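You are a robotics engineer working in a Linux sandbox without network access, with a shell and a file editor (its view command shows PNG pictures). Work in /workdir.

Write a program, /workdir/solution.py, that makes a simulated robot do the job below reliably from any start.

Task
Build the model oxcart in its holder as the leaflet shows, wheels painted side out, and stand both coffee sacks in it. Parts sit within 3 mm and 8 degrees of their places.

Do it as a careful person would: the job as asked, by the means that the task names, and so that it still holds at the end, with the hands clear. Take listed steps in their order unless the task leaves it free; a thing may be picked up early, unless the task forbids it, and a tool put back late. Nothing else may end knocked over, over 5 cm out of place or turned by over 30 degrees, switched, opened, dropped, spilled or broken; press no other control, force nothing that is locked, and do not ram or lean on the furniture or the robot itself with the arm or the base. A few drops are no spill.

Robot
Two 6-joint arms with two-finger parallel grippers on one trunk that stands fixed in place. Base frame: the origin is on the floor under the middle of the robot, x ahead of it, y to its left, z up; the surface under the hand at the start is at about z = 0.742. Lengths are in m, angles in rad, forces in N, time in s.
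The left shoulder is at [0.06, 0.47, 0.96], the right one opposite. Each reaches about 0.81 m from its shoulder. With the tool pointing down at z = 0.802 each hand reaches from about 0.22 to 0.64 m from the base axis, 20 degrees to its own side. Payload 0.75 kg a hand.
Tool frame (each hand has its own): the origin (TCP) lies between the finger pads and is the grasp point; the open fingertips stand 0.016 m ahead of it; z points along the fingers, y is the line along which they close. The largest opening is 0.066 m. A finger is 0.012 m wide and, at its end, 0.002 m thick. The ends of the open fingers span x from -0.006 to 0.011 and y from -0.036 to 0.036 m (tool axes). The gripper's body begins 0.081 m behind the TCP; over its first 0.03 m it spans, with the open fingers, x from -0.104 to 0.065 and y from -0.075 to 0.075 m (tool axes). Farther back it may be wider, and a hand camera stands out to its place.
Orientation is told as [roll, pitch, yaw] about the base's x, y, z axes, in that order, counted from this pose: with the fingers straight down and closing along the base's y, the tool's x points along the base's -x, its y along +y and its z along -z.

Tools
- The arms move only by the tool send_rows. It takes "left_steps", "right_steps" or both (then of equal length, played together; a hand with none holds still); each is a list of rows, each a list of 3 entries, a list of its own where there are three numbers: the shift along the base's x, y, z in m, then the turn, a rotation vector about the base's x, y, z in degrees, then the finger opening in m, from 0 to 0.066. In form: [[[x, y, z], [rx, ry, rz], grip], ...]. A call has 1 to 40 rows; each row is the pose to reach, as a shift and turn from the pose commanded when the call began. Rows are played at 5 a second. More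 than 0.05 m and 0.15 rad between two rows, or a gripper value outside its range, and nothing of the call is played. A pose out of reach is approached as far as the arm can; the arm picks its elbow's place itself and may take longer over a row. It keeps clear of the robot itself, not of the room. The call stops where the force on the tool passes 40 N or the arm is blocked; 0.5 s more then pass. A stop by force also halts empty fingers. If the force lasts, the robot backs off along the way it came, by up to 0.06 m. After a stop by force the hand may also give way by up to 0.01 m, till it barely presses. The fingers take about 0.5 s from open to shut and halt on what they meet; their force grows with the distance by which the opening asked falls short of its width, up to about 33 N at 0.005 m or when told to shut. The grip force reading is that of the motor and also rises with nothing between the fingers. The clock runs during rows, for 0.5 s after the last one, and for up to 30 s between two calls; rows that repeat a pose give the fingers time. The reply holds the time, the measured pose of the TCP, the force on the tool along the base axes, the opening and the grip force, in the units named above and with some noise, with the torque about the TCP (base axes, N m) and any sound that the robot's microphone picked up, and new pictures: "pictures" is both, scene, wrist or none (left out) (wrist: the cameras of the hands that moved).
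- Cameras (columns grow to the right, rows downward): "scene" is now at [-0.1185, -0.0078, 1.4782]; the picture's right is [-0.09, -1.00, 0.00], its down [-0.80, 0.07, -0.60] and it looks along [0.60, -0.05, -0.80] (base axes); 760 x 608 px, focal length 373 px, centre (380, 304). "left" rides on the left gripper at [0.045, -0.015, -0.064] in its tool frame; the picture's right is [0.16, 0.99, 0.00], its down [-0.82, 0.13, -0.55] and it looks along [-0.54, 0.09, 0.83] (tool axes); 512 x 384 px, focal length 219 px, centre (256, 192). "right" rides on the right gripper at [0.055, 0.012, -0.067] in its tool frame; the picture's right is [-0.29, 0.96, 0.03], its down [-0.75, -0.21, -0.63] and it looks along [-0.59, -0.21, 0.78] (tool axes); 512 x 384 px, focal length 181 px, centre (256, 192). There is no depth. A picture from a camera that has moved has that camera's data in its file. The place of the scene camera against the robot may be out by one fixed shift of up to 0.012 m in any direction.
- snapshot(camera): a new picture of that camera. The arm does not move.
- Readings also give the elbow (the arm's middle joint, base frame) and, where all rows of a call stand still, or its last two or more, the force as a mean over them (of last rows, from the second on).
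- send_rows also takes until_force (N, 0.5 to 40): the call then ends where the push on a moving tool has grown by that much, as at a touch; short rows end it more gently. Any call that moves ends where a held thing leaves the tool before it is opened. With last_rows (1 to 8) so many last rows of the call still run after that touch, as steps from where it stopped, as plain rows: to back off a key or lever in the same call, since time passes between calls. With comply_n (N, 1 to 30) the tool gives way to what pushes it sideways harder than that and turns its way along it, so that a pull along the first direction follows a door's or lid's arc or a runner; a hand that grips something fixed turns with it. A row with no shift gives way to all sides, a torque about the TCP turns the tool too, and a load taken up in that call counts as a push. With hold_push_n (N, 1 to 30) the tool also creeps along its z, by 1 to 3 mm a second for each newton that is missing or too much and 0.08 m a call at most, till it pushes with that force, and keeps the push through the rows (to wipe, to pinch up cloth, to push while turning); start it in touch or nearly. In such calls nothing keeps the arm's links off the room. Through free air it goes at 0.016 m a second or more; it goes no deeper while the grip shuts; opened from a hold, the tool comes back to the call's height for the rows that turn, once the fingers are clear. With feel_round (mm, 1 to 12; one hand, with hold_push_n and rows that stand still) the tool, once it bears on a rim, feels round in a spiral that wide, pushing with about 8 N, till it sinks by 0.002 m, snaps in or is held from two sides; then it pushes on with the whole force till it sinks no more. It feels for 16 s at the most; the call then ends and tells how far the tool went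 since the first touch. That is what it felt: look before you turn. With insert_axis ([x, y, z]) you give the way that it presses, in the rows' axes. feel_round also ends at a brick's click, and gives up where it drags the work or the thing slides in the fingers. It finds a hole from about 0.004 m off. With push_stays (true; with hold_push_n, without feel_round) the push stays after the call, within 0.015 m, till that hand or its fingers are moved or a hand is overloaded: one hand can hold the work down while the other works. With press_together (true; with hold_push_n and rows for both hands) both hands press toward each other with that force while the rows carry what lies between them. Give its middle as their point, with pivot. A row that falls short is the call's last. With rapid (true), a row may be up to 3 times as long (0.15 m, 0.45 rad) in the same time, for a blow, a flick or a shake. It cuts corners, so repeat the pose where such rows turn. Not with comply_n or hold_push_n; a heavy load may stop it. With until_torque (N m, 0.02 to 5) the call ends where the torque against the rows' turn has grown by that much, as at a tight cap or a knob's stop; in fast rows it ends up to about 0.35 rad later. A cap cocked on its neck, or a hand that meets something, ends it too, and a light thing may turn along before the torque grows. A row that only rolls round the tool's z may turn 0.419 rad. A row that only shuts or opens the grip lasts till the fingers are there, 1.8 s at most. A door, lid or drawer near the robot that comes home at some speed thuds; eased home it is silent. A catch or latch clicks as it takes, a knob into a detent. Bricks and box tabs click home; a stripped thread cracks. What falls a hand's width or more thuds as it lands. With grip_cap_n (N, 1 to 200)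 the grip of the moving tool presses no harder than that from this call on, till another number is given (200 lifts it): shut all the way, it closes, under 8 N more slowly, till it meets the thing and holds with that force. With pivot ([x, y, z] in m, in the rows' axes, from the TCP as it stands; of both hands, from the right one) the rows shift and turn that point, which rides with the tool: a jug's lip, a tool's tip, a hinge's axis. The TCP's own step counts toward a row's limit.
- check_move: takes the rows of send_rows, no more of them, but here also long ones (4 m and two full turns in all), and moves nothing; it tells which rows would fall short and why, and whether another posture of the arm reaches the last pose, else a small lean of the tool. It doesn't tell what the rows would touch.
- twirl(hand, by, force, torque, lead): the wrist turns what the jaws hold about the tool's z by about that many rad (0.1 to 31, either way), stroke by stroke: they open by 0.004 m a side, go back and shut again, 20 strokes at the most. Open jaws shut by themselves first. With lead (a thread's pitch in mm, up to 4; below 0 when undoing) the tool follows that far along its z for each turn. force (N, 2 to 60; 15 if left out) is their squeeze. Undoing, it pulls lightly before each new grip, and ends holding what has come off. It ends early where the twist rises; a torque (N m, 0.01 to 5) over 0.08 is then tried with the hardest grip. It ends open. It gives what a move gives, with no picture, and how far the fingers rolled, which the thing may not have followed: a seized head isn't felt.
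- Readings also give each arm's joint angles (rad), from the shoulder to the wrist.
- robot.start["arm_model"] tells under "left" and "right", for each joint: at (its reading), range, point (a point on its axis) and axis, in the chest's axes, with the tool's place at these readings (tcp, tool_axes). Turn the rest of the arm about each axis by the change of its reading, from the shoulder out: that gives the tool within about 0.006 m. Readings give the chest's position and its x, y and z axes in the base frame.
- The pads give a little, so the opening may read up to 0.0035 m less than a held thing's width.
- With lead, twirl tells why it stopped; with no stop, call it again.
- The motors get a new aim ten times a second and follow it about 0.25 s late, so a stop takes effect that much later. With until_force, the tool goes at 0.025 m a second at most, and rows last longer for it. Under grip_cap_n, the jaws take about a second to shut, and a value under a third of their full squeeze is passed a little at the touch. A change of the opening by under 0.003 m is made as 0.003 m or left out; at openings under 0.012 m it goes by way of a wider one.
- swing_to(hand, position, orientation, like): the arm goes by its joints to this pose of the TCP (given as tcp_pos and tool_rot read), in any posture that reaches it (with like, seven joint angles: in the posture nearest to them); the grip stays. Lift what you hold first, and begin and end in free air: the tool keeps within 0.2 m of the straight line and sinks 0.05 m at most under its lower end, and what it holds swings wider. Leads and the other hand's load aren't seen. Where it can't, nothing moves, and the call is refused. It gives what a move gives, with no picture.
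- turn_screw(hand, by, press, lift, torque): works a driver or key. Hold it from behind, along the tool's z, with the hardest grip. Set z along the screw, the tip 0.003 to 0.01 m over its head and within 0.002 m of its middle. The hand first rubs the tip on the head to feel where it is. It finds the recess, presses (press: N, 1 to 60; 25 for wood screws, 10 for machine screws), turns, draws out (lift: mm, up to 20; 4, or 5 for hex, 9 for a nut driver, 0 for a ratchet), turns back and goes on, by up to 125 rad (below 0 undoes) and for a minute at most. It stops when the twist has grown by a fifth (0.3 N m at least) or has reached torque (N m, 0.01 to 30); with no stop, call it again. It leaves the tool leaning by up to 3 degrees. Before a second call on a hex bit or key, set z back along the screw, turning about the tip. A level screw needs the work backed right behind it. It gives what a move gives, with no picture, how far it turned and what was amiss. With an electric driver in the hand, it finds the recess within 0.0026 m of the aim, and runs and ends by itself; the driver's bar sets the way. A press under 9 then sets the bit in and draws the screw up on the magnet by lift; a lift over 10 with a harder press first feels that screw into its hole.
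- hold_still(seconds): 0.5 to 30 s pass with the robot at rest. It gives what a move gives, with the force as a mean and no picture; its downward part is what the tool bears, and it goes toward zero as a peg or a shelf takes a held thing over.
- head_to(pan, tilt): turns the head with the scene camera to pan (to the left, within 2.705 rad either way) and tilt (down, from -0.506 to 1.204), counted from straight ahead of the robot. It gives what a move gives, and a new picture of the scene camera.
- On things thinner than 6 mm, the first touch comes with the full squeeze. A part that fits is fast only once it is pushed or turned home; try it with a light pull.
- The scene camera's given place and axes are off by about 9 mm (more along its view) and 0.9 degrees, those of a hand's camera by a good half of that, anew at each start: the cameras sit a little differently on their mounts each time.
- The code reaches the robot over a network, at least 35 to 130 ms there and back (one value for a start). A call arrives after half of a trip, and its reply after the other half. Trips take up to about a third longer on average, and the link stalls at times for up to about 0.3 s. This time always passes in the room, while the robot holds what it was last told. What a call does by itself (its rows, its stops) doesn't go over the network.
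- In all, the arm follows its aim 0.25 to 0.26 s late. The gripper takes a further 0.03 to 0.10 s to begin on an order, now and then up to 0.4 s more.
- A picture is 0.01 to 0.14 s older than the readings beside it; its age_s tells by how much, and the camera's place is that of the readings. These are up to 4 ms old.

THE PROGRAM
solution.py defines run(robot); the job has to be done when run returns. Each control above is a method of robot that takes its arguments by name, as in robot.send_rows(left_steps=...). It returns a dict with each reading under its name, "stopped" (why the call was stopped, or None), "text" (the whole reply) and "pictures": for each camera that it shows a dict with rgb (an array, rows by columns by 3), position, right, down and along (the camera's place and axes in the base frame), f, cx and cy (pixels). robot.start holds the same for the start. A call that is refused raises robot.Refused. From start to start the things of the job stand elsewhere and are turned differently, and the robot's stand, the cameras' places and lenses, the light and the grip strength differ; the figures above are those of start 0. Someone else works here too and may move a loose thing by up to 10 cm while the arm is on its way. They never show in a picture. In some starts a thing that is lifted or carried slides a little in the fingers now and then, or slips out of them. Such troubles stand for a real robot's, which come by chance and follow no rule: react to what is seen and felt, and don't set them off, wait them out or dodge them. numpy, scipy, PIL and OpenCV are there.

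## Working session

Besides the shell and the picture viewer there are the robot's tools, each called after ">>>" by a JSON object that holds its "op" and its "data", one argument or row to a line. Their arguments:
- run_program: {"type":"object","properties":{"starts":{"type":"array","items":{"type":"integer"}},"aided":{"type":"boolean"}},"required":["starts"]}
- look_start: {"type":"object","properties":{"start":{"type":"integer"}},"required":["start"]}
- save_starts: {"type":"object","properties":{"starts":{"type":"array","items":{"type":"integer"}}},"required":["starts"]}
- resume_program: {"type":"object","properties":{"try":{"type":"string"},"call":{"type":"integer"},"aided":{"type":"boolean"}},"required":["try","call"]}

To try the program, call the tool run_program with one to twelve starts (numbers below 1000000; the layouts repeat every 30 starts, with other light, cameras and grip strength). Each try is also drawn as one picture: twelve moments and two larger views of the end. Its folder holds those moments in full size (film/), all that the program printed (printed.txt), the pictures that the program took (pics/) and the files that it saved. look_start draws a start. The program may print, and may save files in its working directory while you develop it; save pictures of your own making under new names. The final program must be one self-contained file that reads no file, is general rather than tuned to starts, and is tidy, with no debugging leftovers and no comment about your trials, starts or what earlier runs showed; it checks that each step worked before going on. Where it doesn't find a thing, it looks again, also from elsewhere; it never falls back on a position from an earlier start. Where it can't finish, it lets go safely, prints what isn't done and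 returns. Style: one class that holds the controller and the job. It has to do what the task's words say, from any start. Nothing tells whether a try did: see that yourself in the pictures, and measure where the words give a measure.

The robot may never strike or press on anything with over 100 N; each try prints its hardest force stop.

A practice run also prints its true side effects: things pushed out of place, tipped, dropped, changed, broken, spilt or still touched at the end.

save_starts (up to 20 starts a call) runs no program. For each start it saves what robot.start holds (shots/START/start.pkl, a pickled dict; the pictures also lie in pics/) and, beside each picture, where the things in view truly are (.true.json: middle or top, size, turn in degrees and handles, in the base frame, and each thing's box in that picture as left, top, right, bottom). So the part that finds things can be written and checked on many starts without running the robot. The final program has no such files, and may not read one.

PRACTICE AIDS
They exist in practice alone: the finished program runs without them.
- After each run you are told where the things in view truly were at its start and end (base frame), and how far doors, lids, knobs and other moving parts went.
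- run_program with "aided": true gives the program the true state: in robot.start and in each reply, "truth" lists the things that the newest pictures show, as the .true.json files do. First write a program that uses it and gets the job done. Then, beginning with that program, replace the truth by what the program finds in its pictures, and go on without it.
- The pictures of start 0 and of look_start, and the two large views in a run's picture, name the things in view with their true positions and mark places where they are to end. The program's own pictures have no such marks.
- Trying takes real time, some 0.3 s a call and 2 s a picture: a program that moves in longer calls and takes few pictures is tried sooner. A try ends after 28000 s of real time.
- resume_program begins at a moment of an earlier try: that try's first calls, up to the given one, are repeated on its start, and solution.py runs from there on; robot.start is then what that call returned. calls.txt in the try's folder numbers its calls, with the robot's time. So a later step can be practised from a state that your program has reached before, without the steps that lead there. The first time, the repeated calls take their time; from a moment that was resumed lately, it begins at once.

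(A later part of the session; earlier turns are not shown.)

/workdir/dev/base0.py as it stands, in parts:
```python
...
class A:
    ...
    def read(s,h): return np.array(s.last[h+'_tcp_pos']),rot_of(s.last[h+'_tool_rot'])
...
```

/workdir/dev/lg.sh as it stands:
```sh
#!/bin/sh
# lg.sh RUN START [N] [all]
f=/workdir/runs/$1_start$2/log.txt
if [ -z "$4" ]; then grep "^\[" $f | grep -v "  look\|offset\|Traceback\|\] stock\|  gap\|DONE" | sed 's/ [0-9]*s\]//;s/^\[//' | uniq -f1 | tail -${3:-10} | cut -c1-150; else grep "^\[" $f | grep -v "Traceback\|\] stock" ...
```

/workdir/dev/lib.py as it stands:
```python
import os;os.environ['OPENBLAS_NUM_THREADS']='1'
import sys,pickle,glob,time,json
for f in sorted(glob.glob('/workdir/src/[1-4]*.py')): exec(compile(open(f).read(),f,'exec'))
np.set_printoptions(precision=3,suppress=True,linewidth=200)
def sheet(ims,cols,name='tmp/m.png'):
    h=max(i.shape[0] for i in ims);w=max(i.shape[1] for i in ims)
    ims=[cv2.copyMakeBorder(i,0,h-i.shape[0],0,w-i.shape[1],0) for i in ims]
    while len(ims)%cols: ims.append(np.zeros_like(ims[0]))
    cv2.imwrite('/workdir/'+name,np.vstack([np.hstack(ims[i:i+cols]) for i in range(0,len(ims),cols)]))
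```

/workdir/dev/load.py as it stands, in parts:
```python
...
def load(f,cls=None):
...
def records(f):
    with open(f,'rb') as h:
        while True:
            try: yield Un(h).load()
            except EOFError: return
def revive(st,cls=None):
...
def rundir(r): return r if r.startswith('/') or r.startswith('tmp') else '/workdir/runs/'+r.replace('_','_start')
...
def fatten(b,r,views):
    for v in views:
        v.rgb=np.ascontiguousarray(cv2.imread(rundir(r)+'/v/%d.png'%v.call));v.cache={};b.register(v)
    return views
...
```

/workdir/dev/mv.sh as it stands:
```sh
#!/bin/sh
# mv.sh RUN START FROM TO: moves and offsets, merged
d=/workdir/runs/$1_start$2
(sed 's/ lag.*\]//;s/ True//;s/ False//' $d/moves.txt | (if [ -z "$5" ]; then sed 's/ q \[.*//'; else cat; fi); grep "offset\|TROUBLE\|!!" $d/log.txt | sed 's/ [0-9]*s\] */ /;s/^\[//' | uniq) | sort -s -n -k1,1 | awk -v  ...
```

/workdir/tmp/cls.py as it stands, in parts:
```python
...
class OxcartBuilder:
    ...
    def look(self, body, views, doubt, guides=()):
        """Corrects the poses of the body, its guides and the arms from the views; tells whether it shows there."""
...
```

```bash
cd /workdir && dev/lg.sh 022 35 936 1010 | cut -c1-170; dev/mv.sh 022 35 948 1000
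```

```text
936 look end  0.89/0.56 rE55:1.0 rC44:0.9 lE144:0.8 lC76:0.7 d [-0.2 -0.8 1.5 -0.9 -0.2 0.2] w [-0.2 -0.8 1.5]
936 offset [1.5 0.8 0.9]
936 DONE end board
936 PLAN 13 end board  pR33>fR33 [455.9 -150.1 740.2]
941 look end  0.99/0.68 rE75:1.0 rC76:0.5 d [-0.0 0.0 1.9 -0.3 -0.2 0.1] w [-0.0 0.0 1.9]
943 look end  0.96/0.58 rE76:1.0 rC73:0.5 rE140:0.9 rC88:0.6 d [0.2 -0.2 0.8 -0.2 0.0 0.1] w [0.2 -0.2 0.8]
945 look end  0.93/0.55 rE76:1.0 rC73:0.5 rE144:0.9 rC86:0.6 rE181:0.9 rC22:0.4 d [0.1 -0.3 0.5 -0.2 -0.0 0.2] w [0.1 -0.3 0.5]
946 gap 3.8 of 4.67
948 look end  0.93/0.52 rE103:0.9 rC63:0.6 d [-0.1 0.0 0.1 0.0 -0.2 -0.1] w [-0.2 0.1 -0.2]
948 PLAN 13 end board  fR35 [456.5 -150.2 775.9]
956 look end  0.87/0.56 lP224:0.6 lC253:0.8 rE98:1.0 rP53:0.5 rP0:0.0 rC53:0.8 d [0.4 -0.3 0.6 0.1 1.8 0.3] w [-0.7 0.2 -0.8]
959 look end  0.87/0.57 lP159:0.7 lC253:0.8 rE100:1.0 rP49:0.5 rP0:0.0 rC54:0.9 d [0.0 0.1 0.3 -0.0 0.3 -0.2] w [0.5 0.4 -0.3]
960 offset [48.4 4.7 0.8]
960 offset [48.4 4.7 0.8]
964 look end  0.89/0.57 lP158:0.6 lC252:0.8 rE96:1.0 rP39:0.6 rP0:0.0 rC57:0.8 d [-5.4 -0.0 -4.5 0.2 -9.0 -0.2] w [-0.5 -7.0 1.0]
965 offset [52.1 2.2 1.0]
965 offset [52.1 2.2 1.0]
969 look end  0.67/0.43 lP160:0.6 lC251:0.8 rE68:1.0 rP42:0.6 rP0:0.0 rC13:0.7 d [-10.3 -0.3 -12.0 -0.8 -18.1 0.6] w [-2.0 -15.6 2.4]
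970 offset [45.4 1.5 0.8]
972 look end  0.89/0.55 lP143:0.7 lC251:0.8 rE70:0.9 rP19:0.4 rP0:0.0 rC3:0.0 d [-0.6 -0.2 -2.0 0.4 -3.7 0.3] w [-0.1 -2.4 -0.0]
972 offset [45.3 2.9 3.5]
976 look end  0.85/0.55 lP162:0.6 lC251:0.8 rE71:0.9 rP9:0.2 rP0:0.0 rC1:0.0 d [-0.2 0.1 0.1 -0.1 -0.2 -0.0] w [0.2 -0.0 -0.3]
977 offset [43.8 0.8 1.4]
979 look end  0.88/0.55 lP141:0.6 lC256:0.8 rE69:0.9 rP27:0.3 rP0:0.0 rC4:0.0 d [-0.3 0.2 -0.1 0.4 -0.1 -0.5] w [-0.5 0.1 -0.0]
979 offset [43.8 0.3 0.8]
980 offset [11.6 5.1 1.4]
981 offset [11.9 6.0 1.9]
982 offset [12.0 7.4 2.4]
982 offset [12.0 7.4 2.4]
982 offset [12.0 7.4 2.4]
982 offset [12.0 7.4 2.4]
988 look end  0.79/0.44 lP140:0.3 lC189:0.8 rE44:0.8 rP67:0.4 rP0:0.0 rC2:0.0 d [-1.8 -0.4 -3.2 0.7 -2.5 0.0] w [-2.2 -2.6 0.5]
991 look end  0.82/0.46 lP118:0.4 lC189:0.8 rE41:0.8 rP76:0.4 rP0:0.0 rC3:0.0 d [-0.0 -1.3 -0.4 0.6 -0.4 1.3] w [0.1 -1.0 -0.1]
992 offset [13.4 3.0 0.7]
994 look end  0.82/0.46 lP111:0.4 lC196:0.8 rE46:0.8 rP94:0.6 rP0:0.0 rC4:0.0 d [1.6 -0.4 -0.3 -0.5 -0.1 1.4] w [-0.2 -0.5 0.1]
994 offset [13.5 2.6 1.3]
998 look end  0.87/0.60 lP244:0.4 lC190:0.8 rE72:0.9 rP0:0.0 rP0:0.0 rC1:0.0 d [-0.6 2.8 0.4 -1.0 -0.1 -3.1] w [2.9 -0.3 -0.8]
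999 offset [53.8 1.8 1.6]
999 offset [53.8 1.8 1.6]
1003 look end  0.86/0.59 lP244:0.4 lC195:0.8 rE68:0.9 rP0:0.0 rP0:0.0 rC2:0.0 d [-0.8 0.0 -1.9 -0.3 -2.2 0.1] w [-0.4 -1.9 0.3]
1004 offset [44.7 1.4 1.1]
1006 look end  0.85/0.57 lP197:0.5 lC197:0.8 rE66:0.9 rP13:0.4 rP0:0.0 rC4:0.0 d [-0.0 0.0 -0.1 0.5 0.0 -0.2] w [-0.6 0.1 -0.1]
1006 offset [44.6 1.0 0.5]
1007 offset [15.4 5.3 1.8]
1008 offset [15.4 5.5 2.1]
1009 offset [15.8 7.5 2.5]
1009 offset [15.8 7.5 2.5]
1009 offset [15.8 7.5 2.5]
1009 offset [15.8 7.5 2.5]
950 r end go [-37.9 230.3 111.0] err [-1.3 -0.6 -3.3]
951 l - go [66.3 -343.6 -231.8] err [2.8 1.0 -2.3]
954 l - go [-58.2 -42.1 30.5] err [1.3 0.7 -2.4]
957 r end 0.012 go [2.0 1.5 -5.2] err [-0.2 -0.5 2.3]
960 r end 0.003 go [-0.2 0.4 -19.9] err [-2.2 3.8 4.2]
960 offset [48.4 4.7 0.8]
961 r end 0.012 go [2.2 -3.4 23.1] err [0.1 -0.4 -0.8]
962 r end 0.012 go [-0.2 -0.3 -8.3] err [-0.2 -1.3 -1.7]
965 r end 0.003 go [-0.4 0.4 -18.5] err [0.7 1.5 7.8]
965 offset [52.1 2.2 1.0]
966 r end 0.012 go [-0.4 -1.3 19.6] err [1.3 0.2 -2.4]
967 r end 0.012 go [-1.7 -0.5 -6.7] err [-0.9 1.2 -0.3]
970 r end 0.003 go [1.4 -1.1 -21.2] err [1.5 -0.6 1.2]
970 offset [45.4 1.5 0.8]
972 offset [45.3 2.9 3.5]
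973 r end 0.012 go [-1.8 -0.5 25.4] err [1.0 1.3 -1.7]
974 r end 0.012 go [-1.1 -1.6 -7.2] err [-0.2 -0.2 1.9]
977 r end 0.003 go [-0.8 0.1 -19.8] err [1.3 -0.0 -0.5]
977 offset [43.8 0.8 1.4]
979 offset [43.8 0.3 0.8]
980 r end 0.004 go [-0.0 0.2 -44.5] err [1.9 3.4 12.9]
980 offset [11.6 5.1 1.4]
981 r end 0.004 go [-1.9 -3.4 -15.8] err [2.2 3.9 16.0]
981 offset [11.9 6.0 1.9]
982 r end 0.004 go [-2.2 -3.9 -19.9] err [2.0 4.9 19.9]
982 offset [12.0 7.4 2.4]
984 l - go [76.9 37.5 -8.8] err [2.6 0.4 -2.1]
986 l - go [-83.7 -72.9 27.5] err [1.1 -1.1 -4.4]
989 r end 0.012 go [-0.1 -4.7 4.3] err [-0.7 2.5 -2.4]
992 r end 0.003 go [-1.2 -2.2 -6.3] err [-0.2 2.7 5.2]
992 offset [13.4 3.0 0.7]
994 offset [13.5 2.6 1.3]
995 r end 0.012 go [0.3 -2.0 57.0] err [3.2 0.2 -4.3]
996 r end 0.012 go [-4.0 1.8 -4.1] err [1.1 2.0 4.4]
999 r end 0.003 go [-0.6 -4.6 -22.0] err [0.6 1.3 9.0]
999 offset [53.8 1.8 1.6]
1000 r end 0.012 go [-0.5 -0.8 17.9] err [1.3 -0.8 -2.8]
```

```bash
cd /workdir && dev/lg.sh 022 37 373 424 | cut -c1-150; dev/mv.sh 022 37 397 424; grep -n "goal(\"wheel\|goal(\"collar" src_bak3/45_job.py
```

```text
373 PLAN 3 collar  pR44>fR-48 [300.4 -75.0 735.9]
377 look coll 0.96/0.73 rC117:1.0 rC55:0.8 d [-0.9 2.3 -0.5 0.6 0.2 0.1] w [-0.9 2.3 -0.5]
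379 look coll 0.95/0.72 rC117:1.0 rC54:0.8 rC125:1.0 rC42:0.9 d [-0.5 0.1 -0.6 0.8 0.3 -0.2] w [-0.5 0.1 -0.6]
387 look coll 0.94/0.68 rC117:1.0 rC54:0.8 rC124:1.0 rC41:0.9 rC135:0.9 rC28:0.8 d [-0.1 0.4 -0.7 0.5 0.3 -0.9] w [-0.1 0.4 -0.7]
395 gap 20.1 of 21.73
397 look coll 0.96/0.64 rC111:1.0 rC211:0.7 d [0.1 0.1 -0.1 -0.2 0.1 -0.4] w [0.1 -0.1 -0.1]
397 PLAN 3 collar  fR-47 [292.2 -70.1 763.5]
404 look coll 0.86/0.56 lC73:1.0 lC256:1.0 lC54:0.9 lC289:0.9 rC113:0.7 rC174:0.6 d [-0.5 -0.4 0.4 2.1 -2.4 2.9] w [0.2 0.1 0.7]
407 look coll 0.89/0.61 lC50:0.9 lC300:0.9 rC114:0.9 rC157:0.6 d [-0.0 0.3 -0.3 -1.0 -1.7 -1.3] w [-0.5 -0.0 0.2]
408 offset [23.6 1.8 0.4]
410 look coll 0.95/0.65 lC37:0.9 lC292:0.9 rC114:1.0 rC147:0.6 d [0.1 0.1 -0.1 0.1 1.0 0.5] w [-0.3 0.0 -0.3]
410 offset [23.5 1.5 1.2]
411 offset [15.6 7.6 1.4]
412 offset [10.6 9.8 1.4]
413 offset [3.3 9.3 1.4]
413 offset [3.3 9.3 1.4]
415 look coll 0.46/0.31 lC10:0.1 lC274:0.9 rC61:0.6 rC142:0.4 d [-1.0 -1.5 -1.4 -1.1 1.4 -1.2] w [0.5 0.7 1.2]
415 offset [2.7 8.3 3.2]
415 offset [2.7 8.3 3.2]
418 look coll 0.52/0.29 lC23:0.3 lC270:0.9 rC75:0.7 rC148:0.5 d [-0.2 -0.3 0.3 -0.5 -3.7 -0.8] w [1.5 -1.2 -0.5]
419 offset [5.3 6.1 0.5]
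421 look coll 0.43/0.28 lC32:0.1 lC280:0.9 rC66:0.6 rC142:0.5 d [0.0 0.0 0.0 0.0 0.0 0.0] w [0.0 0.0 0.0]
421 TROUBLE the collar doesn't show in the hand
422 gap 17.4 of 21.73
424 look coll 0.58/0.36 rC118:0.6 rC159:0.5 d [0.2 -0.0 -0.4 0.3 -0.3 0.5] w [0.5 -0.7 1.1]
424 PLAN 3 collar  lR-34>pR38>fR38 [529.5 -62.0 789.6]
398 r col go [228.3 13.7 31.2] err [-1.2 -1.6 -2.0]
400 l - go [143.9 -517.4 -226.9] err [-0.1 1.0 1.1]
402 l - go [-46.4 -21.8 30.7] err [0.5 -0.4 -0.3]
405 r col 0.012 go [1.1 12.2 2.1] err [0.3 0.8 -0.0]
408 r col 0.003 go [-1.2 11.5 0.2] err [2.0 -2.3 0.3]
408 offset [23.6 1.8 0.4]
410 offset [23.5 1.5 1.2]
411 r col 0.004 go [-3.2 25.0 -0.2] err [3.6 -17.0 -6.9]
411 offset [15.6 7.6 1.4]
412 r col 0.004 go [-3.8 19.9 6.9] err [3.3 -14.9 -9.2]
412 offset [10.6 9.8 1.4]
413 r col 0.004 go [-3.6 18.9 9.2] err [3.8 -11.7 -8.5]
413 offset [3.3 9.3 1.4]
415 offset [2.7 8.3 3.2]
416 r col 0.012 go [-3.4 -5.8 6.8] err [0.2 -1.0 -5.5]
419 r col 0.003 go [-2.6 10.7 6.8] err [2.8 -5.0 -5.5]
419 offset [5.3 6.1 0.5]
421 TROUBLE the collar doesn't show in the hand
423 r col 0.008 go [2.9 -38.8 -0.0] err [0.2 -0.2 -3.2]
74:    *(goal("wheel", (0, k * SHOULDER_Y, AXLE_Z), rx(-k * QUARTER), 50.5, k * Y) for k in (1, -1)),
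75:    *(goal("collar", (0, k * 77, AXLE_Z), rx(-k * QUARTER), 27.1, k * Y) for k in (1, -1)),
```

```bash
cd /workdir && cat dev/sl.py dev/cmp.py; python dev/sl.py 022_37 50 407 410 415
```

```text
# sl.py RUN_START half call...
exec(open('/workdir/dev/load.py').read())
show_looks(sys.argv[1],list(map(int,sys.argv[3:])),abs(float(sys.argv[2])),plain=float(sys.argv[2])<0)
# cmp.py RUN FROM TO [every]: estimate minus truth in the cart's frame
exec(open('/workdir/dev/load.py').read())
def boxmid(b,body,frame):
    P=apply(scaled(frame,b.tuning[0]),body.shape.corners);return (P.min(0)+P.max(0))/2 if body.kind in('wheel','collar') else apply(scaled(frame,b.tuning[0]),body.shape.middle)
r=sys.argv[1];R=list(records(rundir(r)+'/looks.pkl'));b=revive(R[-1][1]);A=[];B=[]
for n,st,_,views,*_ in R[-40:]:
    for x in b.bodies:
        if x.home and x.kind!='sack':
            p=boxmid(b,x,b.goal_frame(x.home))
            for t in views[-1].truth or []:
                if NAMES.get(t['name'],t['name'])==x.kind and norm(p-t['centre'])<.016: A.append(p);B.append(t['centre'])
A,B=np.array(A),np.array(B);k=norm(A-B-np.median(A-B,0))<.004;A,B=A[k],B[k];a,c=A-A.mean(0),B-B.mean(0);yaw=np.arctan2((c[:,0]*a[:,1]-c[:,1]*a[:,0]).sum(),(a*c)[:,:2].sum());G=shift(A.mean(0))@pose(rz(yaw))@shift(-B.mean(0))
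for lo,hi,ev in np.reshape(list(map(int,sys.argv[2:])),(-1,3)):
  for n,st,body,views,doubt,guides in [x for x in R if lo<=x[0]<=hi][::ev]:
    b=revive(st);fatten(b,r,views)
    try: b.look(body,views,doubt,guides)
    except Trouble: pass
    F=b.where(body);p=boxmid(b,body,F);T=[t for v in views[-2:] for t in v.truth or [] if NAMES.get(t['name'],t['name'])==body.kind]
    if not T: continue
    t=min(T,key=lambda t:norm(p-t['centre']));C=inverse(b.cart.pose)
    print(n,body.kind[:4],'%.2f'%b.seen.score,'at',np.round(apply(C,p)/b.mm,1),'err',np.round((apply(C,p)-apply(C@G,t['centre']))*1e3,1),'yaw',round(wrap(bearing(F[:,0])-yaw-t['yaw']*DEG,np.pi/2)/DEG,1),'tilt',round(np.arccos(F[2,2])/DEG),t['tilt'],'Y',np.round(body.pose[1,:3]/DEG,1)[np.abs(body.pose[1,:3])<.9],round(apply(body.pose,body.shape.core*b.mm)[1]*1e3,1))
  print()
```

View /workdir/tmp/m.png

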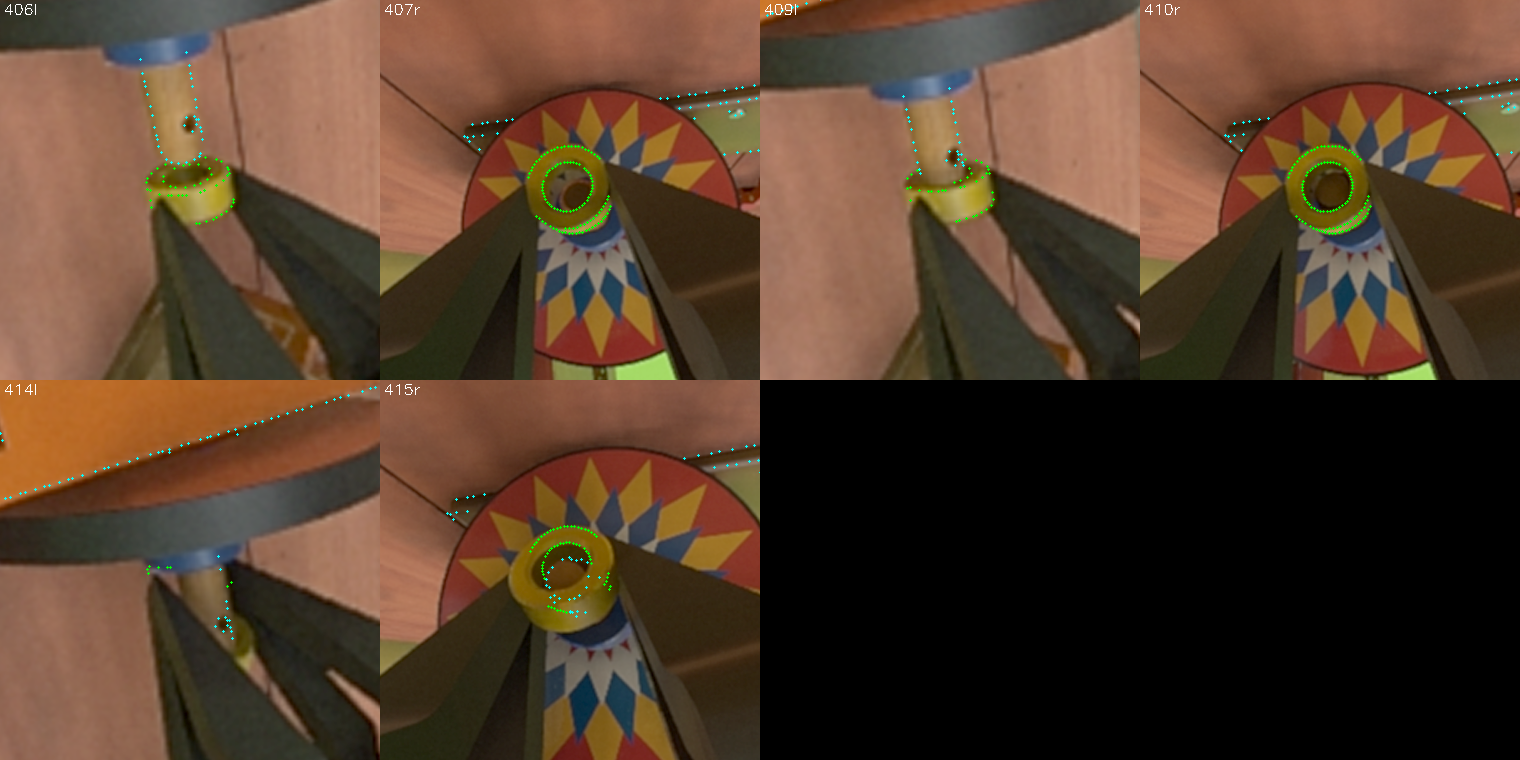

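```bash
cd /workdir && cat > dev/stall.py <<'E'
import sys,re,glob,ast,numpy as np,collections
D={'whe':50.5,'col':27.1,'pin':19.8,'pos':11.8,'sid':55.6,'end':55.6,'yok':6.9,'sac':58}
out=collections.defaultdict(list)
for d in sorted(glob.glob('/workdir/runs/0[12]*')):
    if not (19<=int(d.split('/')[-1][:3])<=22): continue
    try: M=open(d+'/moves.txt').read().split('\n');L=open(d+'/log.txt').read().split('\n')
    except: continue
    off={}
    for l in L:
        m=re.match(r'\[(\d+) .*offset (\[.*\])',l)
        if m: off.setdefault(int(m[1]),ast.literal_eval(m[2]))
    stop=min([int(l[1:].split()[0]) for l in L if '!!' in l and 'stopped' in l]+[1e9])
    mv=[l.split() for l in M if l]
    for i,m in enumerate(mv[:-1]):
        n=int(m[0])
        if m[3]=='0.003' and m[2] in D and n in off and n<stop:
            nx=mv[i+1];o2=off.get(int(nx[0])) if nx[3]=='0.004' else None
            out[m[2]].append((round(D[m[2]]-off[n][0],1),off[n][1],o2 and round(D[m[2]]-o2[0]),o2 and o2[1]))
for k in sys.argv[1:]:
    print(k,' '.join('%s/%s%s'%(a,b,'' if c is None else '>%d/%.0f'%(c,e)) for a,b,c,e in sorted(out[k],key=lambda x:x[0])))
E
python dev/stall.py whe col pin
```

```text
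whe 5.0/0.3>50/0 5.3/1.0>50/2 5.7/0.6>48/2 5.7/0.5>50/2 6.6/0.3>50/1 9.0/1.1>50/1 9.3/0.8>50/1 9.3/0.8>49/1 9.9/1.0>50/2 10.0/0.8>50/2 10.2/1.2>50/1 10.4/0.9>50/2 10.5/0.5>50/1 10.7/0.7>50/1 10.7/0.3>50/1 10.9/0.7>50/2 11.0/0.6>50/1
col 0.0/3.6 0.5/2.8 1.1/2.5 3.1/1.9 3.2/0.7>25/0 3.5/1.8>12/8 3.5/0.6>25/1 3.5/1.1>26/2 3.9/0.8>26/0 3.9/0.3>27/1 3.9/1.0>25/2 4.4/0.9>14/6 4.6/0.8>26/2 4.7/0.2>25/0 5.2/0.7>25/1 5.2/1.0>26/2 5.3/0.7>26/2 5.3/0.3>26/1 5.3/0.5>20/2 5.5/1.1>26/1 5.5/0.8>26/2 5.8/0.5>25/1 6.3/1.7>25/2 6.4/0.5>25/1 6.7/1.0>27/1 6.9/1.2>24/2 7.1/1.0>26/1 19.2/0.7>21/2 19.5/0.6>20/1 19.5/0.5>20/1 19.6/0.5>21/3 19.8/0.5>20/3 19.8/0.6>20/2 19.8/0.4>21/1 19.9/1.7>21/3 19.9/1.6>21/1 19.9/0.6>21/2 19.9/1.2>21/2 20.1/1.7>20/2 20.3/0.6>20/1 20.4/1.4>21/1 20.6/0.9>20/2 20.6/1.2>21/4 20.6/0.4>21/1 20.8/1.2>21/2 20.9/0.8>21/2 21.0/2.0>21/4 21.5/1.4>21/2 21.8/6.1 23.1/3.0 23.3/1.9>24/2 23.4/2.2>25/3 23.7/2.3>25/2 24.4/1.7>25/3 24.6/1.3>23/4 24.8/2.0>25/2 24.8/1.5>24/3 25.1/0.9>25/2 25.2/0.4>25/1 25.3/2.1>25/2 25.5/1.0>26/2 25.9/1.0>25/2
pin -1.2/4.2 -1.2/3.9 -1.0/2.8 -1.0/4.0 -0.9/5.1 -0.8/3.4 -0.8/4.8 -0.8/6.6 -0.6/3.3 -0.6/4.0 -0.5/3.9 0.0/4.6 0.7/1.0 2.9/1.3>20/2 3.2/0.7>20/2 4.9/1.1>21/1 5.0/1.7>19/1 5.2/1.0>18/2 5.2/1.1>20/0 5.5/0.7>19/2 5.6/1.0>19/1 5.7/1.9>8/6 5.7/0.7>18/2 5.8/0.7>21/2 5.9/0.6>19/1 6.1/0.5>19/1 6.2/0.8>20/1 6.4/0.2>18/1 6.4/0.4>20/0 6.5/0.4>20/0 6.6/1.1>19/1 6.6/0.4>19/1 7.6/1.9>9/7 19.5/4.4
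```

```bash
cd /workdir && dev/mv.sh 022 35 1262 1345 | cut -c1-90;  dev/lg.sh 022 35 1276 1304 | grep look| cut -c1-150; python dev/stall.py sac yok pos
```

```text
1263 r sac go [144.7 431.2 119.5] err [-3.0 0.0 9.0]
1265 l - go [133.6 -337.3 -172.6] err [2.0 -0.5 -1.9]
1267 l - go [-121.1 -59.2 4.2] err [0.4 1.3 -4.5]
1270 r sac 0.012 go [3.3 0.1 -17.9] err [-0.2 -0.4 -0.2]
1273 r sac 0.003 go [-0.3 0.6 -18.3] err [1.1 -2.2 0.4]
1273 offset [45.5 2.9 0.2]
1275 offset [46.7 3.9 0.3]
1276 r sac 0.012 go [-2.2 2.7 27.0] err [1.1 -0.8 -8.6]
1277 r sac 0.012 go [-1.1 0.8 -1.5] err [0.7 -0.2 -5.5]
1280 r sac 0.003 go [-1.1 0.4 -13.7] err [-1.3 -0.4 0.1]
1280 offset [45.2 1.5 0.1]
1282 offset [44.4 1.6 0.3]
1283 r sac 0.004 go [1.1 0.8 -45.2] err [-0.2 -0.3 3.4]
1283 offset [1.6 0.2 0.5]
1285 offset [1.7 0.5 0.6]
1287 r - 0.008 go [-21.9 -16.8 29.0] err [1.8 -0.9 -6.2]
1289 offset [1.4 1.5 0.6]
1290 r - go [-127.1 -570.2 191.2] err [-2.0 -1.7 1.7]
1291 l - go [137.9 26.3 29.9] err [2.4 -0.1 0.3]
1293 l - go [-29.3 -64.8 11.8] err [1.6 -2.5 -0.2]
1295 l - go [-40.4 16.0 -17.7] err [1.5 -0.5 -1.7]
1297 l - go [-89.7 421.3 151.5] err [1.3 -2.2 0.5]
1299 r - go [169.0 520.4 -164.0] err [0.5 1.7 2.5]
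1301 r - go [-80.2 37.2 -5.2] err [-0.6 -0.4 -3.9]
1303 r - go [-63.5 -26.8 -4.4] err [-1.9 0.4 -1.6]
1304 offset [0.9 3.2 0.5]
1304 TROUBLE the sack isn't in its place
1306 r - go [-21.3 -530.8 174.9] err [0.7 -1.4 1.7]
1308 l - go [143.4 -422.8 -170.4] err [2.3 -1.5 1.2]
1310 l - 0.008 go [1.6 0.1 -23.1] err [1.9 -0.8 1.0]
1312 l - 0.008 go [1.3 -0.2 -18.8] err [-0.7 0.3 1.0]
1313 l - 0.008 go [0.7 -0.3 -1.0] err [-0.7 0.8 -1.0]
1314 l - 0.008 go [0.7 -0.8 1.0] err [-0.7 0.8 -1.0]
1316 l - 0.008 go [0.7 -0.8 1.2] err [0.0 -0.1 -0.4]
1318 l sac 0.008 go [-0.0 -0.0 71.5] err [0.8 -0.7 -2.3]
1321 l sac go [4.6 4.2 2.0] err [1.1 0.3 -3.0]
1322 r - go [145.2 497.3 -196.3] err [-1.1 0.4 -0.0]
1324 r - go [-125.4 107.4 26.3] err [-2.9 1.6 2.7]
1327 l sac 0.012 go [-0.3 0.3 -7.9] err [0.2 -0.2 -1.7]
1330 l sac 0.003 go [-0.6 -0.3 -16.3] err [0.9 -0.3 -0.5]
1330 offset [44.5 0.6 0.3]
1332 offset [45.0 0.2 0.5]
1333 l sac 0.004 go [-0.6 0.2 -45.8] err [2.2 -1.0 4.0]
1333 offset [2.2 2.9 0.4]
1335 offset [1.2 2.4 0.3]
1336 l sac 0.012 go [-2.0 0.4 4.9] err [1.8 -1.0 -1.9]
1339 l sac 0.003 go [-2.4 0.7 -3.6] err [0.4 -1.6 -0.0]
1339 offset [0.0 1.8 0.1]
1341 offset [0.8 1.7 0.4]
1342 l sac 0.004 go [-1.0 1.7 -2.8] err [1.3 -2.0 2.9]
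1342 offset [1.0 2.5 0.1]
1344 offset [0.7 2.2 0.1]
1345 l sac 0.012 go [-1.0 1.9 4.9] err [0.6 -1.5 -3.2]
1279 look sack 0.92/0.64 lS80:0.9 lC163:0.9 rS108:0.9 rC20:0.8 d [0.1 -0.1 -0.1 0.2 0.0 -0.1] w [0.4 -0.0 0.8]
1282 look sack 0.93/0.64 lS82:0.9 lC162:0.9 rS107:1.0 rC19:0.6 d [-0.1 -0.1 0.2 -0.1 0.0 0.2] w [0.0 -0.3 -0.8]
1285 look sack 0.88/0.55 lS27:0.8 lC163:0.9 rS107:0.9 rC9:0.9 d [-0.2 -0.4 0.3 0.1 0.0 0.3] w [-0.1 0.3 0.1]
1289 look sack 0.88/0.63 lS55:0.8 lC164:0.9 rS128:1.0 rC27:0.9 d [-1.4 -0.8 -0.2 -0.9 0.7 -0.8] w [-1.4 -0.8 -0.2]
1304 look sack 0.89/0.64 lS119:0.9 lC187:0.8 rS124:1.0 rC157:0.9 lS127:0.9 lC195:0.9 d [-1.8 0.7 -0.5 0.2 -0.1 3.4] w [-1.8 0.7 -0.5]
sac 4.5/1.0>58/2 4.5/1.0>56/1 4.8/1.4>58/1 5.1/0.4>57/0 5.4/0.7>58/0 7.5/0.4>57/1 7.6/1.1>58/2 7.8/0.8>57/1 8.8/2.4 9.0/0.7>58/2 11.5/1.5>57/1 12.1/1.2>56/1 12.2/1.3>57/2 12.4/0.8>57/2 12.5/2.9 12.8/1.5>56/0 13.5/0.6>56/3 14.1/2.2>58/1 14.1/0.4>57/2 14.9/1.4>57/2 15.1/1.4>57/0 15.4/1.3>56/2 16.6/1.6>58/0 56.6/0.4>57/1 57.3/1.5>57/4 57.6/2.6 57.6/1.5>58/3 57.6/2.8 57.7/1.4>57/2 57.8/1.7>57/3 58.0/1.8>57/2
yok 4.3/1.4>7/2 4.6/1.4>6/1 5.8/0.9>6/1 5.9/0.9>6/1 6.0/1.8>6/2 6.2/1.0>7/1 6.3/1.6>7/3 6.8/0.5>7/1
pos -11.7/5.9 -6.8/4.0 -6.7/3.4 -5.9/4.0 -5.9/2.9 -2.9/2.0 -2.6/2.7 -2.6/2.1 -2.6/3.6 -2.2/7.6 -2.1/2.2 -2.1/3.5 -2.1/1.6 -1.9/2.3 -1.9/3.1 -1.8/2.6 -1.8/1.4 -1.8/2.7 -1.7/2.5 -1.7/1.9 -1.7/2.0 -1.7/2.4 -1.7/3.0 -1.7/2.0 -1.7/2.6 -1.7/4.4 -1.6/2.8 -1.6/2.7 -1.6/3.2 -1.6/2.2 -1.6/1.8 -1.6/0.3 -1.5/2.5 -1.5/4.3 -1.5/3.0 -1.5/4.5 -1.5/3.8 -1.5/3.9 -1.5/2.7 -1.5/4.4 -1.4/2.0 -1.4/2.0 -1.4/2.0 -1.4/3.0 -1.4/3.3 -1.4/2.8 -1.4/2.5 -1.3/2.2 -1.3/3.2 -1.3/0.6 -1.3/6.3 -1.3/1.4 -1.2/3.5 -1.2/2.2 -1.2/1.0 -1.2/2.0 -1.2/2.1 -1.2/3.2 -1.2/2.9 -1.1/2.7 -1.1/2.9 -1.1/1.7 -1.1/1.4 -1.1/1.2 -1.1/3.6 -1.1/3.5 -1.1/1.0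 -1.1/1.3 -1.1/3.7 -1.0/2.1 -1.0/3.2 -1.0/1.8 -1.0/2.2 -1.0/1.7 -1.0/3.6 -1.0/2.6 -1.0/2.5 -1.0/2.1 -1.0/1.3 -1.0/4.9 -0.9/3.3 -0.9/1.6 -0.9/1.7 -0.9/0.9 -0.9/1.9 -0.9/2.1 -0.9/4.1 -0.9/2.4 -0.8/1.7 -0.8/1.0 -0.8/0.7 -0.8/2.9 -0.8/1.9 -0.8/3.4 -0.8/1.8 -0.8/1.0 -0.8/2.8 -0.7/1.3 -0.7/2.0 -0.7/0.6 -0.7/0.7 -0.7/3.0 -0.7/2.5 -0.7/4.6 -0.7/4.9 -0.7/4.2 -0.6/2.6 -0.6/2.1 -0.6/2.6 -0.6/2.1 -0.6/1.8 -0.5/1.9 -0.5/4.5 -0.5/5.9 -0.5/4.2 -0.5/1.8 -0.5/2.7 -0.5/1.5 -0.5/1.7 -0.5/1.8 -0.4/3.6 -0.4/1.6 -0.4/1.9 -0.4/1.8 -0.4/2.4 -0.4/2.0 -0.3/2.3 -0.3/1.9 -0.3/3.1 -0.3/3.0 -0.3/1.4 -0.3/0.9 -0.3/0.8 -0.3/1.5 -0.2/1.8 -0.2/3.3 -0.2/1.4 -0.2/1.3 -0.2/0.7 -0.2/1.9 -0.1/2.7 -0.1/4.6 -0.1/1.8 0.0/3.3 0.0/2.9 0.0/2.0 0.0/1.9 0.0/1.7 0.0/1.8 0.0/1.3 0.0/3.4 0.1/4.4 0.1/2.1 0.2/2.0 0.2/0.9 0.2/0.7 0.2/1.2 0.2/1.4 0.2/0.8 0.2/0.5 0.2/1.2 0.3/1.0 0.3/1.2 0.3/2.1 0.3/2.0 0.3/4.6 0.3/3.0 0.3/3.7 0.3/2.2 0.3/1.3 0.4/2.6 0.4/3.1 0.4/3.2 0.4/0.5 0.4/0.8 0.4/1.0 0.5/5.0 0.5/1.4 0.5/0.8 0.6/1.1 0.6/0.8 0.6/0.8 0.6/2.8 0.7/1.3 0.7/1.1 0.7/0.4 0.8/1.9 0.8/1.1 0.9/4.7 0.9/1.1 0.9/0.9 1.1/0.9 1.2/2.1 1.2/0.8 1.3/1.5 1.3/3.0 1.6/3.5 1.7/3.7 1.9/0.5 2.7/2.8>0/4 3.5/0.2>10/1 3.6/0.1>10/1 3.9/0.6>8/1 4.1/0.9>10/1 4.4/1.2>11/1 4.4/0.6>11/0 4.7/0.7>10/1 4.7/0.3>11/0 4.8/0.8>11/1 4.8/0.8>11/2 4.9/1.6>11/0 4.9/0.3>11/1 4.9/0.8>12/1 5.1/0.9>11/1 5.1/0.6>11/1 5.2/0.7>11/1 5.2/0.8>10/1 5.3/0.1>10/1 5.4/1.1>11/0 5.4/1.4>11/0 5.4/0.3>12/1 5.5/1.9>10/1 5.6/0.4>10/1 5.6/0.2>11/0 5.6/0.5>11/0 5.7/0.3>11/1 5.8/0.3>11/1 5.8/0.1>12/2 5.9/1.2>7/2 5.9/0.7>10/1 5.9/0.5>12/1 6.0/0.2>11/1 6.0/0.7>11/1 6.3/0.6>11/1 6.5/1.0>11/0 6.9/0.2>11/1 7.2/0.9>9/1 7.3/0.8>11/1 7.8/1.3>11/1 8.1/0.1>11/0 8.5/0.8>12/0 8.6/1.3 10.0/1.6 10.2/1.2>11/1 11.0/1.7
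```

```bash
cd /workdir && dev/lg.sh 022 41 738 785 | cut -c1-150; python dev/cmp.py 022_41 738 785 1
```

```text
739 look post 0.60/0.36 lP133:0.6 lC67:0.9 rP236:0.6 rC303:0.8 d [-0.2 0.2 0.1 -0.6 -0.2 0.2] w [0.3 -0.3 -0.1]
740 offset [5.8 0.7 0.3]
742 look post 0.61/0.36 lP128:0.6 lC61:0.9 rP222:0.6 rC290:0.8 d [0.1 0.3 0.2 -0.1 0.2 -0.3] w [-0.4 -0.6 -0.1]
742 offset [5.7 1.1 0.4]
743 offset [0.7 1.4 0.2]
743 offset [0.7 1.4 0.2]
745 look post 0.63/0.37 lP131:0.6 lC66:0.9 rP208:0.6 rC283:0.7 d [-0.0 -0.2 -0.5 0.1 -0.2 0.1] w [0.0 0.9 0.5]
745 offset [1.3 0.4 0.4]
749 look post 0.57/0.31 lP156:0.6 lC73:0.9 rP317:0.6 rC295:0.7 d [0.1 -0.2 -0.1 -0.5 0.2 -0.4] w [0.1 -0.2 -0.1]
749 offset [1.2 0.7 0.6]
749 DONE post
749 PLAN 10 side board  pR-66>fR-66d24 [630.1 -181.6 745.7]
754 look side 0.87/0.63 rS92:0.9 rC45:0.6 d [-1.1 -4.7 0.2 -0.1 0.5 -6.3] w [-1.1 -4.7 0.2]
756 look side 0.75/0.52 rS95:0.9 rC44:0.6 rS101:0.6 rC0:0.0 d [-0.1 -0.1 -0.2 -0.2 0.5 0.0] w [-0.1 -0.1 -0.2]
758 look side 0.66/0.38 rS96:0.8 rC43:0.7 rS191:0.7 rC0:0.0 rS209:0.6 rC0:0.0 d [-0.2 5.8 0.2 0.2 -0.2 6.2] w [-0.2 5.8 0.2]
764 gap 3.8 of 4.65
766 look side 0.75/0.58 rS85:0.7 rC0:0.0 d [1.8 -0.1 0.1 -0.1 1.4 0.6] w [-0.7 -0.1 -1.7]
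766 PLAN 10 side board  hL75>fL77d24 [642.3 -191.3 831.5]
772 look side 0.52/0.32 lS156:0.3 lC149:0.9 rS92:0.8 rC425:0.7 d [1.9 2.2 2.0 -2.4 2.9 -0.4] w [1.0 -2.7 -0.5]
775 look side 0.52/0.31 rS94:0.7 rC427:0.8 lS169:0.3 lC130:0.8 rS94:0.7 rC427:0.8 d [0.9 -0.1 1.0 -0.1 1.2 0.2] w [0.7 -0.4 -0.5]
778 look side 0.50/0.30 rS100:0.7 rC428:0.8 lS181:0.3 lC128:0.8 rS100:0.7 rC428:0.8 d [2.0 0.0 0.7 -0.0 1.8 0.2] w [2.0 -0.8 -0.4]
780 gap 0.0 of 4.65
782 TROUBLE the fingers missed the side board
783 gap 3.8 of 4.65
785 look side 0.88/0.62 rS72:0.9 rC428:0.8 d [1.5 -0.0 0.4 -0.0 2.0 0.4] w [1.3 -0.2 -0.5]
785 PLAN 10 side board  hL37>fL88d42 [373.4 -127.7 854.4]
739 post 0.60 at [-59.8 -38.5  45.5] err [-0.5 -0.8  0.6] yaw -0.9 tilt 1 1 Y [-1.6 -0.6] 2.2
742 post 0.61 at [-61.  -38.   32.2] err [ 0.3 -0.5 -0.2] yaw -1.2 tilt 0 0 Y [-1.5 -0.9] 2.3
745 post 0.63 at [-60.4 -38.6  27.7] err [0.1 0.  0.4] yaw -0.6 tilt 0 0 Y [-1.5 -0.7] 2.2
749 post 0.57 at [-60.1 -38.5  27.6] err [0.3 0.  0.4] yaw -0.9 tilt 0 0 Y [6.2 0.2] -19.0
754 side 0.87 at [  24.4 -224.7  -48. ] err [ 1.7 -4.8  0.1] yaw -5.5 tilt 1 0 Y [6.3 0. ] -186.3
756 side 0.75 at [  24.6 -224.7  -48.2] err [ 1.9 -4.7 -0. ] yaw -5.5 tilt 1 0 Y [6.3 0.2] -186.2
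758 side 0.66 at [  24.9 -218.7  -48. ] err [2.2 1.  0.1] yaw 0.8 tilt 1 0 Y [0.1 0.1] -180.5
766 side 0.75 at [  12.8 -224.1   24.4] err [-9.7 -5.2 35.2] yaw -8.1 tilt 65 1 Y [4.  8.8] -5.5
772 side 0.52 at [-224.6 -136.6   51.9] err [-19.3  15.8  24.8] yaw -13.4 tilt 2 63 Y [3.6 6.4] -5.0
775 side 0.52 at [-224.4 -136.7   51.4] err [-19.1  15.7  24.3] yaw -13.6 tilt 3 63 Y [3.8 6.3] -5.2
778 side 0.50 at [-223.4 -137.4   50.9] err [-18.1  15.1  23.9] yaw -13.7 tilt 5 63 Y [4.  6.3] -5.2
785 side 0.88 at [-223.4 -137.8   62.7] err [-18.1  14.7  35.3] yaw -12.4 tilt 18 63 Y [0.6 7.1] -3.4
```

```bash
cd /workdir && cat > tmp/a.py <<'E'
exec(open('/workdir/dev/load.py').read())
import collections
H=collections.defaultdict(list)
for r in sys.argv[1:]:
    last=None
    for n,st,body,views,doubt,guides in records(rundir(r)+'/looks.pkl'):
        if not body.holder or len({v.camera for v in views})<2: continue
        key=(body.kind,sum(bool(x.home) for x in st['bodies']))
        cnt=cnt+1 if key==last else 0;last=key
        if cnt>5: continue
        b=revive(st);fatten(b,r,views)
        try: b.look(body,views,doubt,guides)
        except Trouble: pass
        o=[s for s in b.seen.own if s.count>=40]
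        if o: H[body.kind].append((round(min(s.score for s in o),2),round(b.seen.score,2),r[-2:]+':%d'%n))
for k,v in H.items():
    v.sort();print(k,len(v),'median',v[len(v)//2][0],' '.join('%s/%s@%s'%x for x in v[:7]))
E
sed -n 1,200p dev/load.py | cut -c1-160 | head -50; (python tmp/a.py 022_30 022_35 022_39 > tmp/o1 & python tmp/a.py 022_41 022_47 022_37 > tmp/o2; wait); cat tmp/o1 tmp/o2
```

```text
# offline: a builder restored from a survey
exec(open('/workdir/dev/lib.py').read())
exec(compile(''.join(open(f).read() for f in sorted(glob.glob('/workdir/src/[5-8]*.py'))),'/workdir/tmp/cls.py','exec'))
open('/workdir/tmp/cls.py','w').write(''.join(open(f).read() for f in sorted(glob.glob('/workdir/src/[5-8]*.py'))))
cv2.setNumThreads(1);np.set_printoptions(precision=2,legacy='1.25')
NAMES={'painted wheel':'wheel','axle collar':'collar','grooved post':'post','linchpin':'pin','ox yoke':'yoke','little coffee sack':'sack','post block':'block'}
def surveys():
    out={}
    for f in sorted(glob.glob('/workdir/runs/*/survey.pkl')): out[int(f.split('start')[1].split('/')[0])]=f
    return dict(sorted(out.items()))
def load(f,cls=None):
    if isinstance(f,int): f=surveys()[f]
    d=pickle.load(open(f,'rb'));b=(cls or OxcartBuilder)(Record(start=d['start']))
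    b.cart=b.add_body('cart',np.eye(4));b.adopt(d['tuning']);b.leaflet=b.add_body('leaflet',d['leaflet']);T={}
    for i,v in enumerate(d['views']):
        v.stray={s:np.zeros(6) for s in MOUNT}
        b.register(v)
        for t in getattr(v,'truth',None) or d['start'].get('truth') or []: T[t['name'],tuple(t['centre'])]=t
    b.truth=list(T.values());return b,d['views']
def truth_of(b,kind,frame):
    c=apply(frame,SHAPES[kind].middle*b.mm);ts=[t for t in b.truth if NAMES.get(t['name'],t['name'])==kind]
    if not ts: return np.full(3,999.),0
    t=min(ts,key=lambda t:norm(c-t['centre']));return (c-t['centre'])*1000,wrap(bearing(frame[:,0])-t['yaw']*DEG)/DEG
def draw(b,v,bodies=None,k=2,crop=None):
    im=cv2.resize(v.rgb[...,::-1],None,fx=k,fy=k,interpolation=cv2.INTER_CUBIC)
    for body in bodies or [x for x in b.bodies if x.known]:
        e=visible_edges(v,body.shape,inverse(v.eye)@b.solid(body)[1],b.sight(v,body).screens)
        for p in e.pixel: cv2.circle(im,tuple(np.rint((p+.5)*k-.5).astype(int)),0,(0,255,0),-1)
    return im
def stocked_load(n,cls=None):
    b,views=load(n,cls)
    for k,p in pickle.load(open(f'/workdir/tmp/stock{n}.pkl','rb'))[2:]: setattr(b,k,b.add_body(k,p))
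    b.outline_table()
    if os.path.exists(f'/workdir/tmp/leaf{n}.pkl'): b.leaflet.pose,b.leaflet.size=pickle.load(open(f'/workdir/tmp/leaf{n}.pkl','rb'))
    return b,views
def closeup(b,v,bodies,size=400,half=None,plain=False):
    c=apply(inverse(v.eye),np.mean([apply(b.solid(x)[1],x.shape.middle) for x in bodies],axis=0));p=project(v,c)
    h=(half or bodies[0].shape.radius*1.3)*MM*v.f/c[2];k=size/(2*h);M=np.array([[k,0,-k*(p[0]-h)],[0,k,-k*(p[1]-h)]])
    im=cv2.warpAffine(v.rgb[...,::-1],M,(size,size),flags=cv2.INTER_CUBIC)
    for body in [] if plain else bodies:
        e=visible_edges(v,body.shape,inverse(v.eye)@b.solid(body)[1],b.sight(v,body).screens)
        for q in e.pixel: cv2.circle(im,tuple(np.rint(M@np.r_[q,1]).astype(int)),1,(0,255,0),-1)
    return im
class Un(pickle.Unpickler):
    def persistent_load(s,k): return SHAPES[k]
def records(f):
    with open(f,'rb') as h:
        while True:
            try: yield Un(h).load()
            except EOFError: return
wheel 24 median 0.78 0.56/0.79@39:120 0.62/0.82@30:177 0.63/0.82@35:201 0.68/0.8@35:164 0.7/0.8@35:161 0.7/0.83@30:174 0.72/0.77@35:158
collar 31 median 0.85 0.63/0.63@39:202 0.67/0.8@30:276 0.69/0.84@35:236 0.7/0.8@39:194 0.72/0.79@30:284 0.73/0.85@35:242 0.74/0.82@35:239
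pin 27 median 0.66 0.47/0.7@39:399 0.53/0.6@30:788 0.54/0.61@30:791 0.57/0.73@30:330 0.57/0.74@39:393 0.59/0.64@35:1182 0.6/0.6@30:806
post 58 median 0.64 0.39/0.63@35:441 0.41/0.62@35:444 0.44/0.54@35:447 0.45/0.51@35:450 0.45/0.58@35:505 0.45/0.69@35:502 0.46/0.5@35:773
side board 18 median 0.88 0.63/0.79@30:578 0.68/0.77@30:575 0.75/0.77@30:572 0.79/0.82@30:602 0.79/0.86@30:605 0.81/0.89@30:608 0.82/0.87@35:859
end board 22 median 0.84 0.52/0.67@35:969 0.74/0.85@30:639 0.75/0.83@30:632 0.78/0.84@30:707 0.78/0.86@30:635 0.8/0.85@35:976 0.8/0.87@35:959
yoke 12 median 0.87 0.8/0.85@35:1136 0.84/0.9@30:739 0.85/0.89@35:1139 0.86/0.9@35:1145 0.86/0.9@35:1148 0.86/0.9@35:1151 0.87/0.91@35:1142
sack 21 median 0.89 0.52/0.74@30:868 0.57/0.79@30:836 0.81/0.86@30:871 0.82/0.84@35:1472 0.84/0.88@30:845 0.85/0.86@35:1461 0.86/0.87@35:1464
wheel 24 median 0.74 0.43/0.72@47:89 0.43/0.73@47:83 0.44/0.71@47:86 0.58/0.8@41:111 0.61/0.8@41:108 0.61/0.8@47:137 0.62/0.8@41:105
collar 29 median 0.76 0.5/0.81@47:388 0.6/0.46@37:415 0.63/0.86@41:269 0.64/0.43@37:421 0.66/0.52@37:418 0.68/0.85@41:211 0.69/0.78@47:186
pin 23 median 0.75 0.59/0.71@47:447 0.63/0.77@47:457 0.64/0.74@47:444 0.67/0.79@37:1192 0.68/0.75@47:454 0.68/0.75@47:511 0.69/0.76@37:911
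post 50 median 0.57 0.42/0.61@41:722 0.46/0.51@41:675 0.46/0.52@41:678 0.47/0.68@37:1422 0.47/0.69@41:717 0.47/0.75@37:1444 0.47/0.77@37:1419
side board 16 median 0.74 0.2/0.47@41:799 0.3/0.5@41:778 0.31/0.53@41:794 0.33/0.52@41:775 0.34/0.52@41:772 0.36/0.59@41:791 0.74/0.82@37:1675
end board 6 median 0.85 0.81/0.91@37:1780 0.84/0.87@37:1792 0.84/0.88@37:1800 0.85/0.93@37:1772 0.88/0.89@37:1803 0.91/0.94@37:1767
```

```bash
cd /workdir && dev/lg.sh 022 35 454 480 | cut -c1-150; dev/lg.sh 022 35 84 101 | cut -c1-150; dev/lg.sh 022 37 424 434 | cut -c1-150; python dev/sl.py 022_35 50 458 460 97
```

```text
454 look post 0.57/0.27 lP118:0.5 lC181:0.7 rP249:0.6 rC256:0.9 d [-1.0 -0.3 -0.1 -0.1 1.0 0.6] w [-1.0 -0.3 -0.1]
454 offset [0.8 0.9 1.2]
454 DONE post
454 PLAN 7 post  pL22>fL22 [538.1 367.4 758.1]
458 look post 0.48/0.30 lP121:0.5 lC12:0.7 d [0.1 -3.2 0.6 0.1 -1.2 6.1] w [0.1 -3.2 0.6]
460 look post 0.43/0.26 lP122:0.5 lC12:0.7 lP134:0.4 lC0:0.0 d [0.0 0.0 0.0 0.0 0.0 0.0] w [0.0 0.0 0.0]
460 TROUBLE the post isn't where it was
468 SEEK post True ([536.6 367.4 759.2] [0.0 -0.0 1.0]) [(0.7 1123) (0.43 1045) (0.35 1231) (0.39 1192) (0.26 1210)]
468 PLAN 7 post  pL33>fL33 [536.6 367.4 759.2]
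471 look post 0.47/0.26 lP141:0.5 lC0:0.0 d [-0.2 -0.9 1.0 -0.3 -0.1 0.6] w [-0.2 -0.9 1.0]
473 look post 0.48/0.28 lP140:0.5 lC0:0.0 lP129:0.5 lC0:0.0 d [-0.3 0.2 0.6 -0.2 0.2 -0.4] w [-0.3 0.2 0.6]
477 look post 0.48/0.28 lP141:0.5 lC0:0.0 lP130:0.5 lC0:0.0 lP141:0.5 lC0:0.0 d [-0.3 -0.3 0.0 0.0 0.0 -0.2] w [-0.3 -0.3 0.0]
478 gap 14.7 of 15.38
480 look post 0.55/0.33 lP113:0.6 lC15:0.6 d [-0.0 0.1 0.0 -0.2 0.0 0.2] w [-0.0 0.6 -0.4]
480 PLAN 7 post  fL33 [536.0 366.9 793.5]
84 DONE pin
84 PLAN 4 pin aside pL33>lL33>pL22>fL-68 [513.9 153.8 739.3]
87 look pin 0.86/0.50 lP90:0.9 lC353:0.5 d [-0.1 -0.3 -0.0 -0.1 -0.1 1.0] w [-0.1 -0.3 -0.0]
89 look pin 0.88/0.49 lP90:0.9 lC353:0.5 lP87:0.9 lC318:0.4 d [0.4 -0.2 0.4 -0.3 -0.0 -0.1] w [0.4 -0.2 0.4]
94 look pin 0.87/0.46 lP90:0.9 lC352:0.5 lP87:0.9 lC315:0.4 lP85:0.8 lC228:0.4 d [0.1 -0.2 -0.4 -0.3 -0.1 0.4] w [0.1 -0.2 -0.4]
95 gap 10.2 of 15.09
97 look pin 0.71/0.48 lP59:0.7 lC260:0.8 d [0.1 0.1 0.1 -0.2 0.7 -0.0] w [-0.1 0.6 -0.2]
97 AWAY pin
101 TROUBLE no way to bring the pin
424 look coll 0.58/0.36 rC118:0.6 rC159:0.5 d [0.2 -0.0 -0.4 0.3 -0.3 0.5] w [0.5 -0.7 1.1]
424 PLAN 3 collar  lR-34>pR38>fR38 [529.5 -62.0 789.6]
427 look coll 0.87/0.59 rC135:0.9 rC48:0.9 d [5.7 2.2 -12.9 0.4 -12.6 -4.5] w [1.3 -11.5 8.3]
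431 PLAN 3 collar  pR38>fR38 [326.8 -92.1 753.6]
434 look coll 0.16/0.08 rC97:0.2 rC0:0.0 d [0.0 0.0 0.0 0.0 0.0 0.0] w [0.0 0.0 0.0]
434 TROUBLE the collar isn't where it was
```

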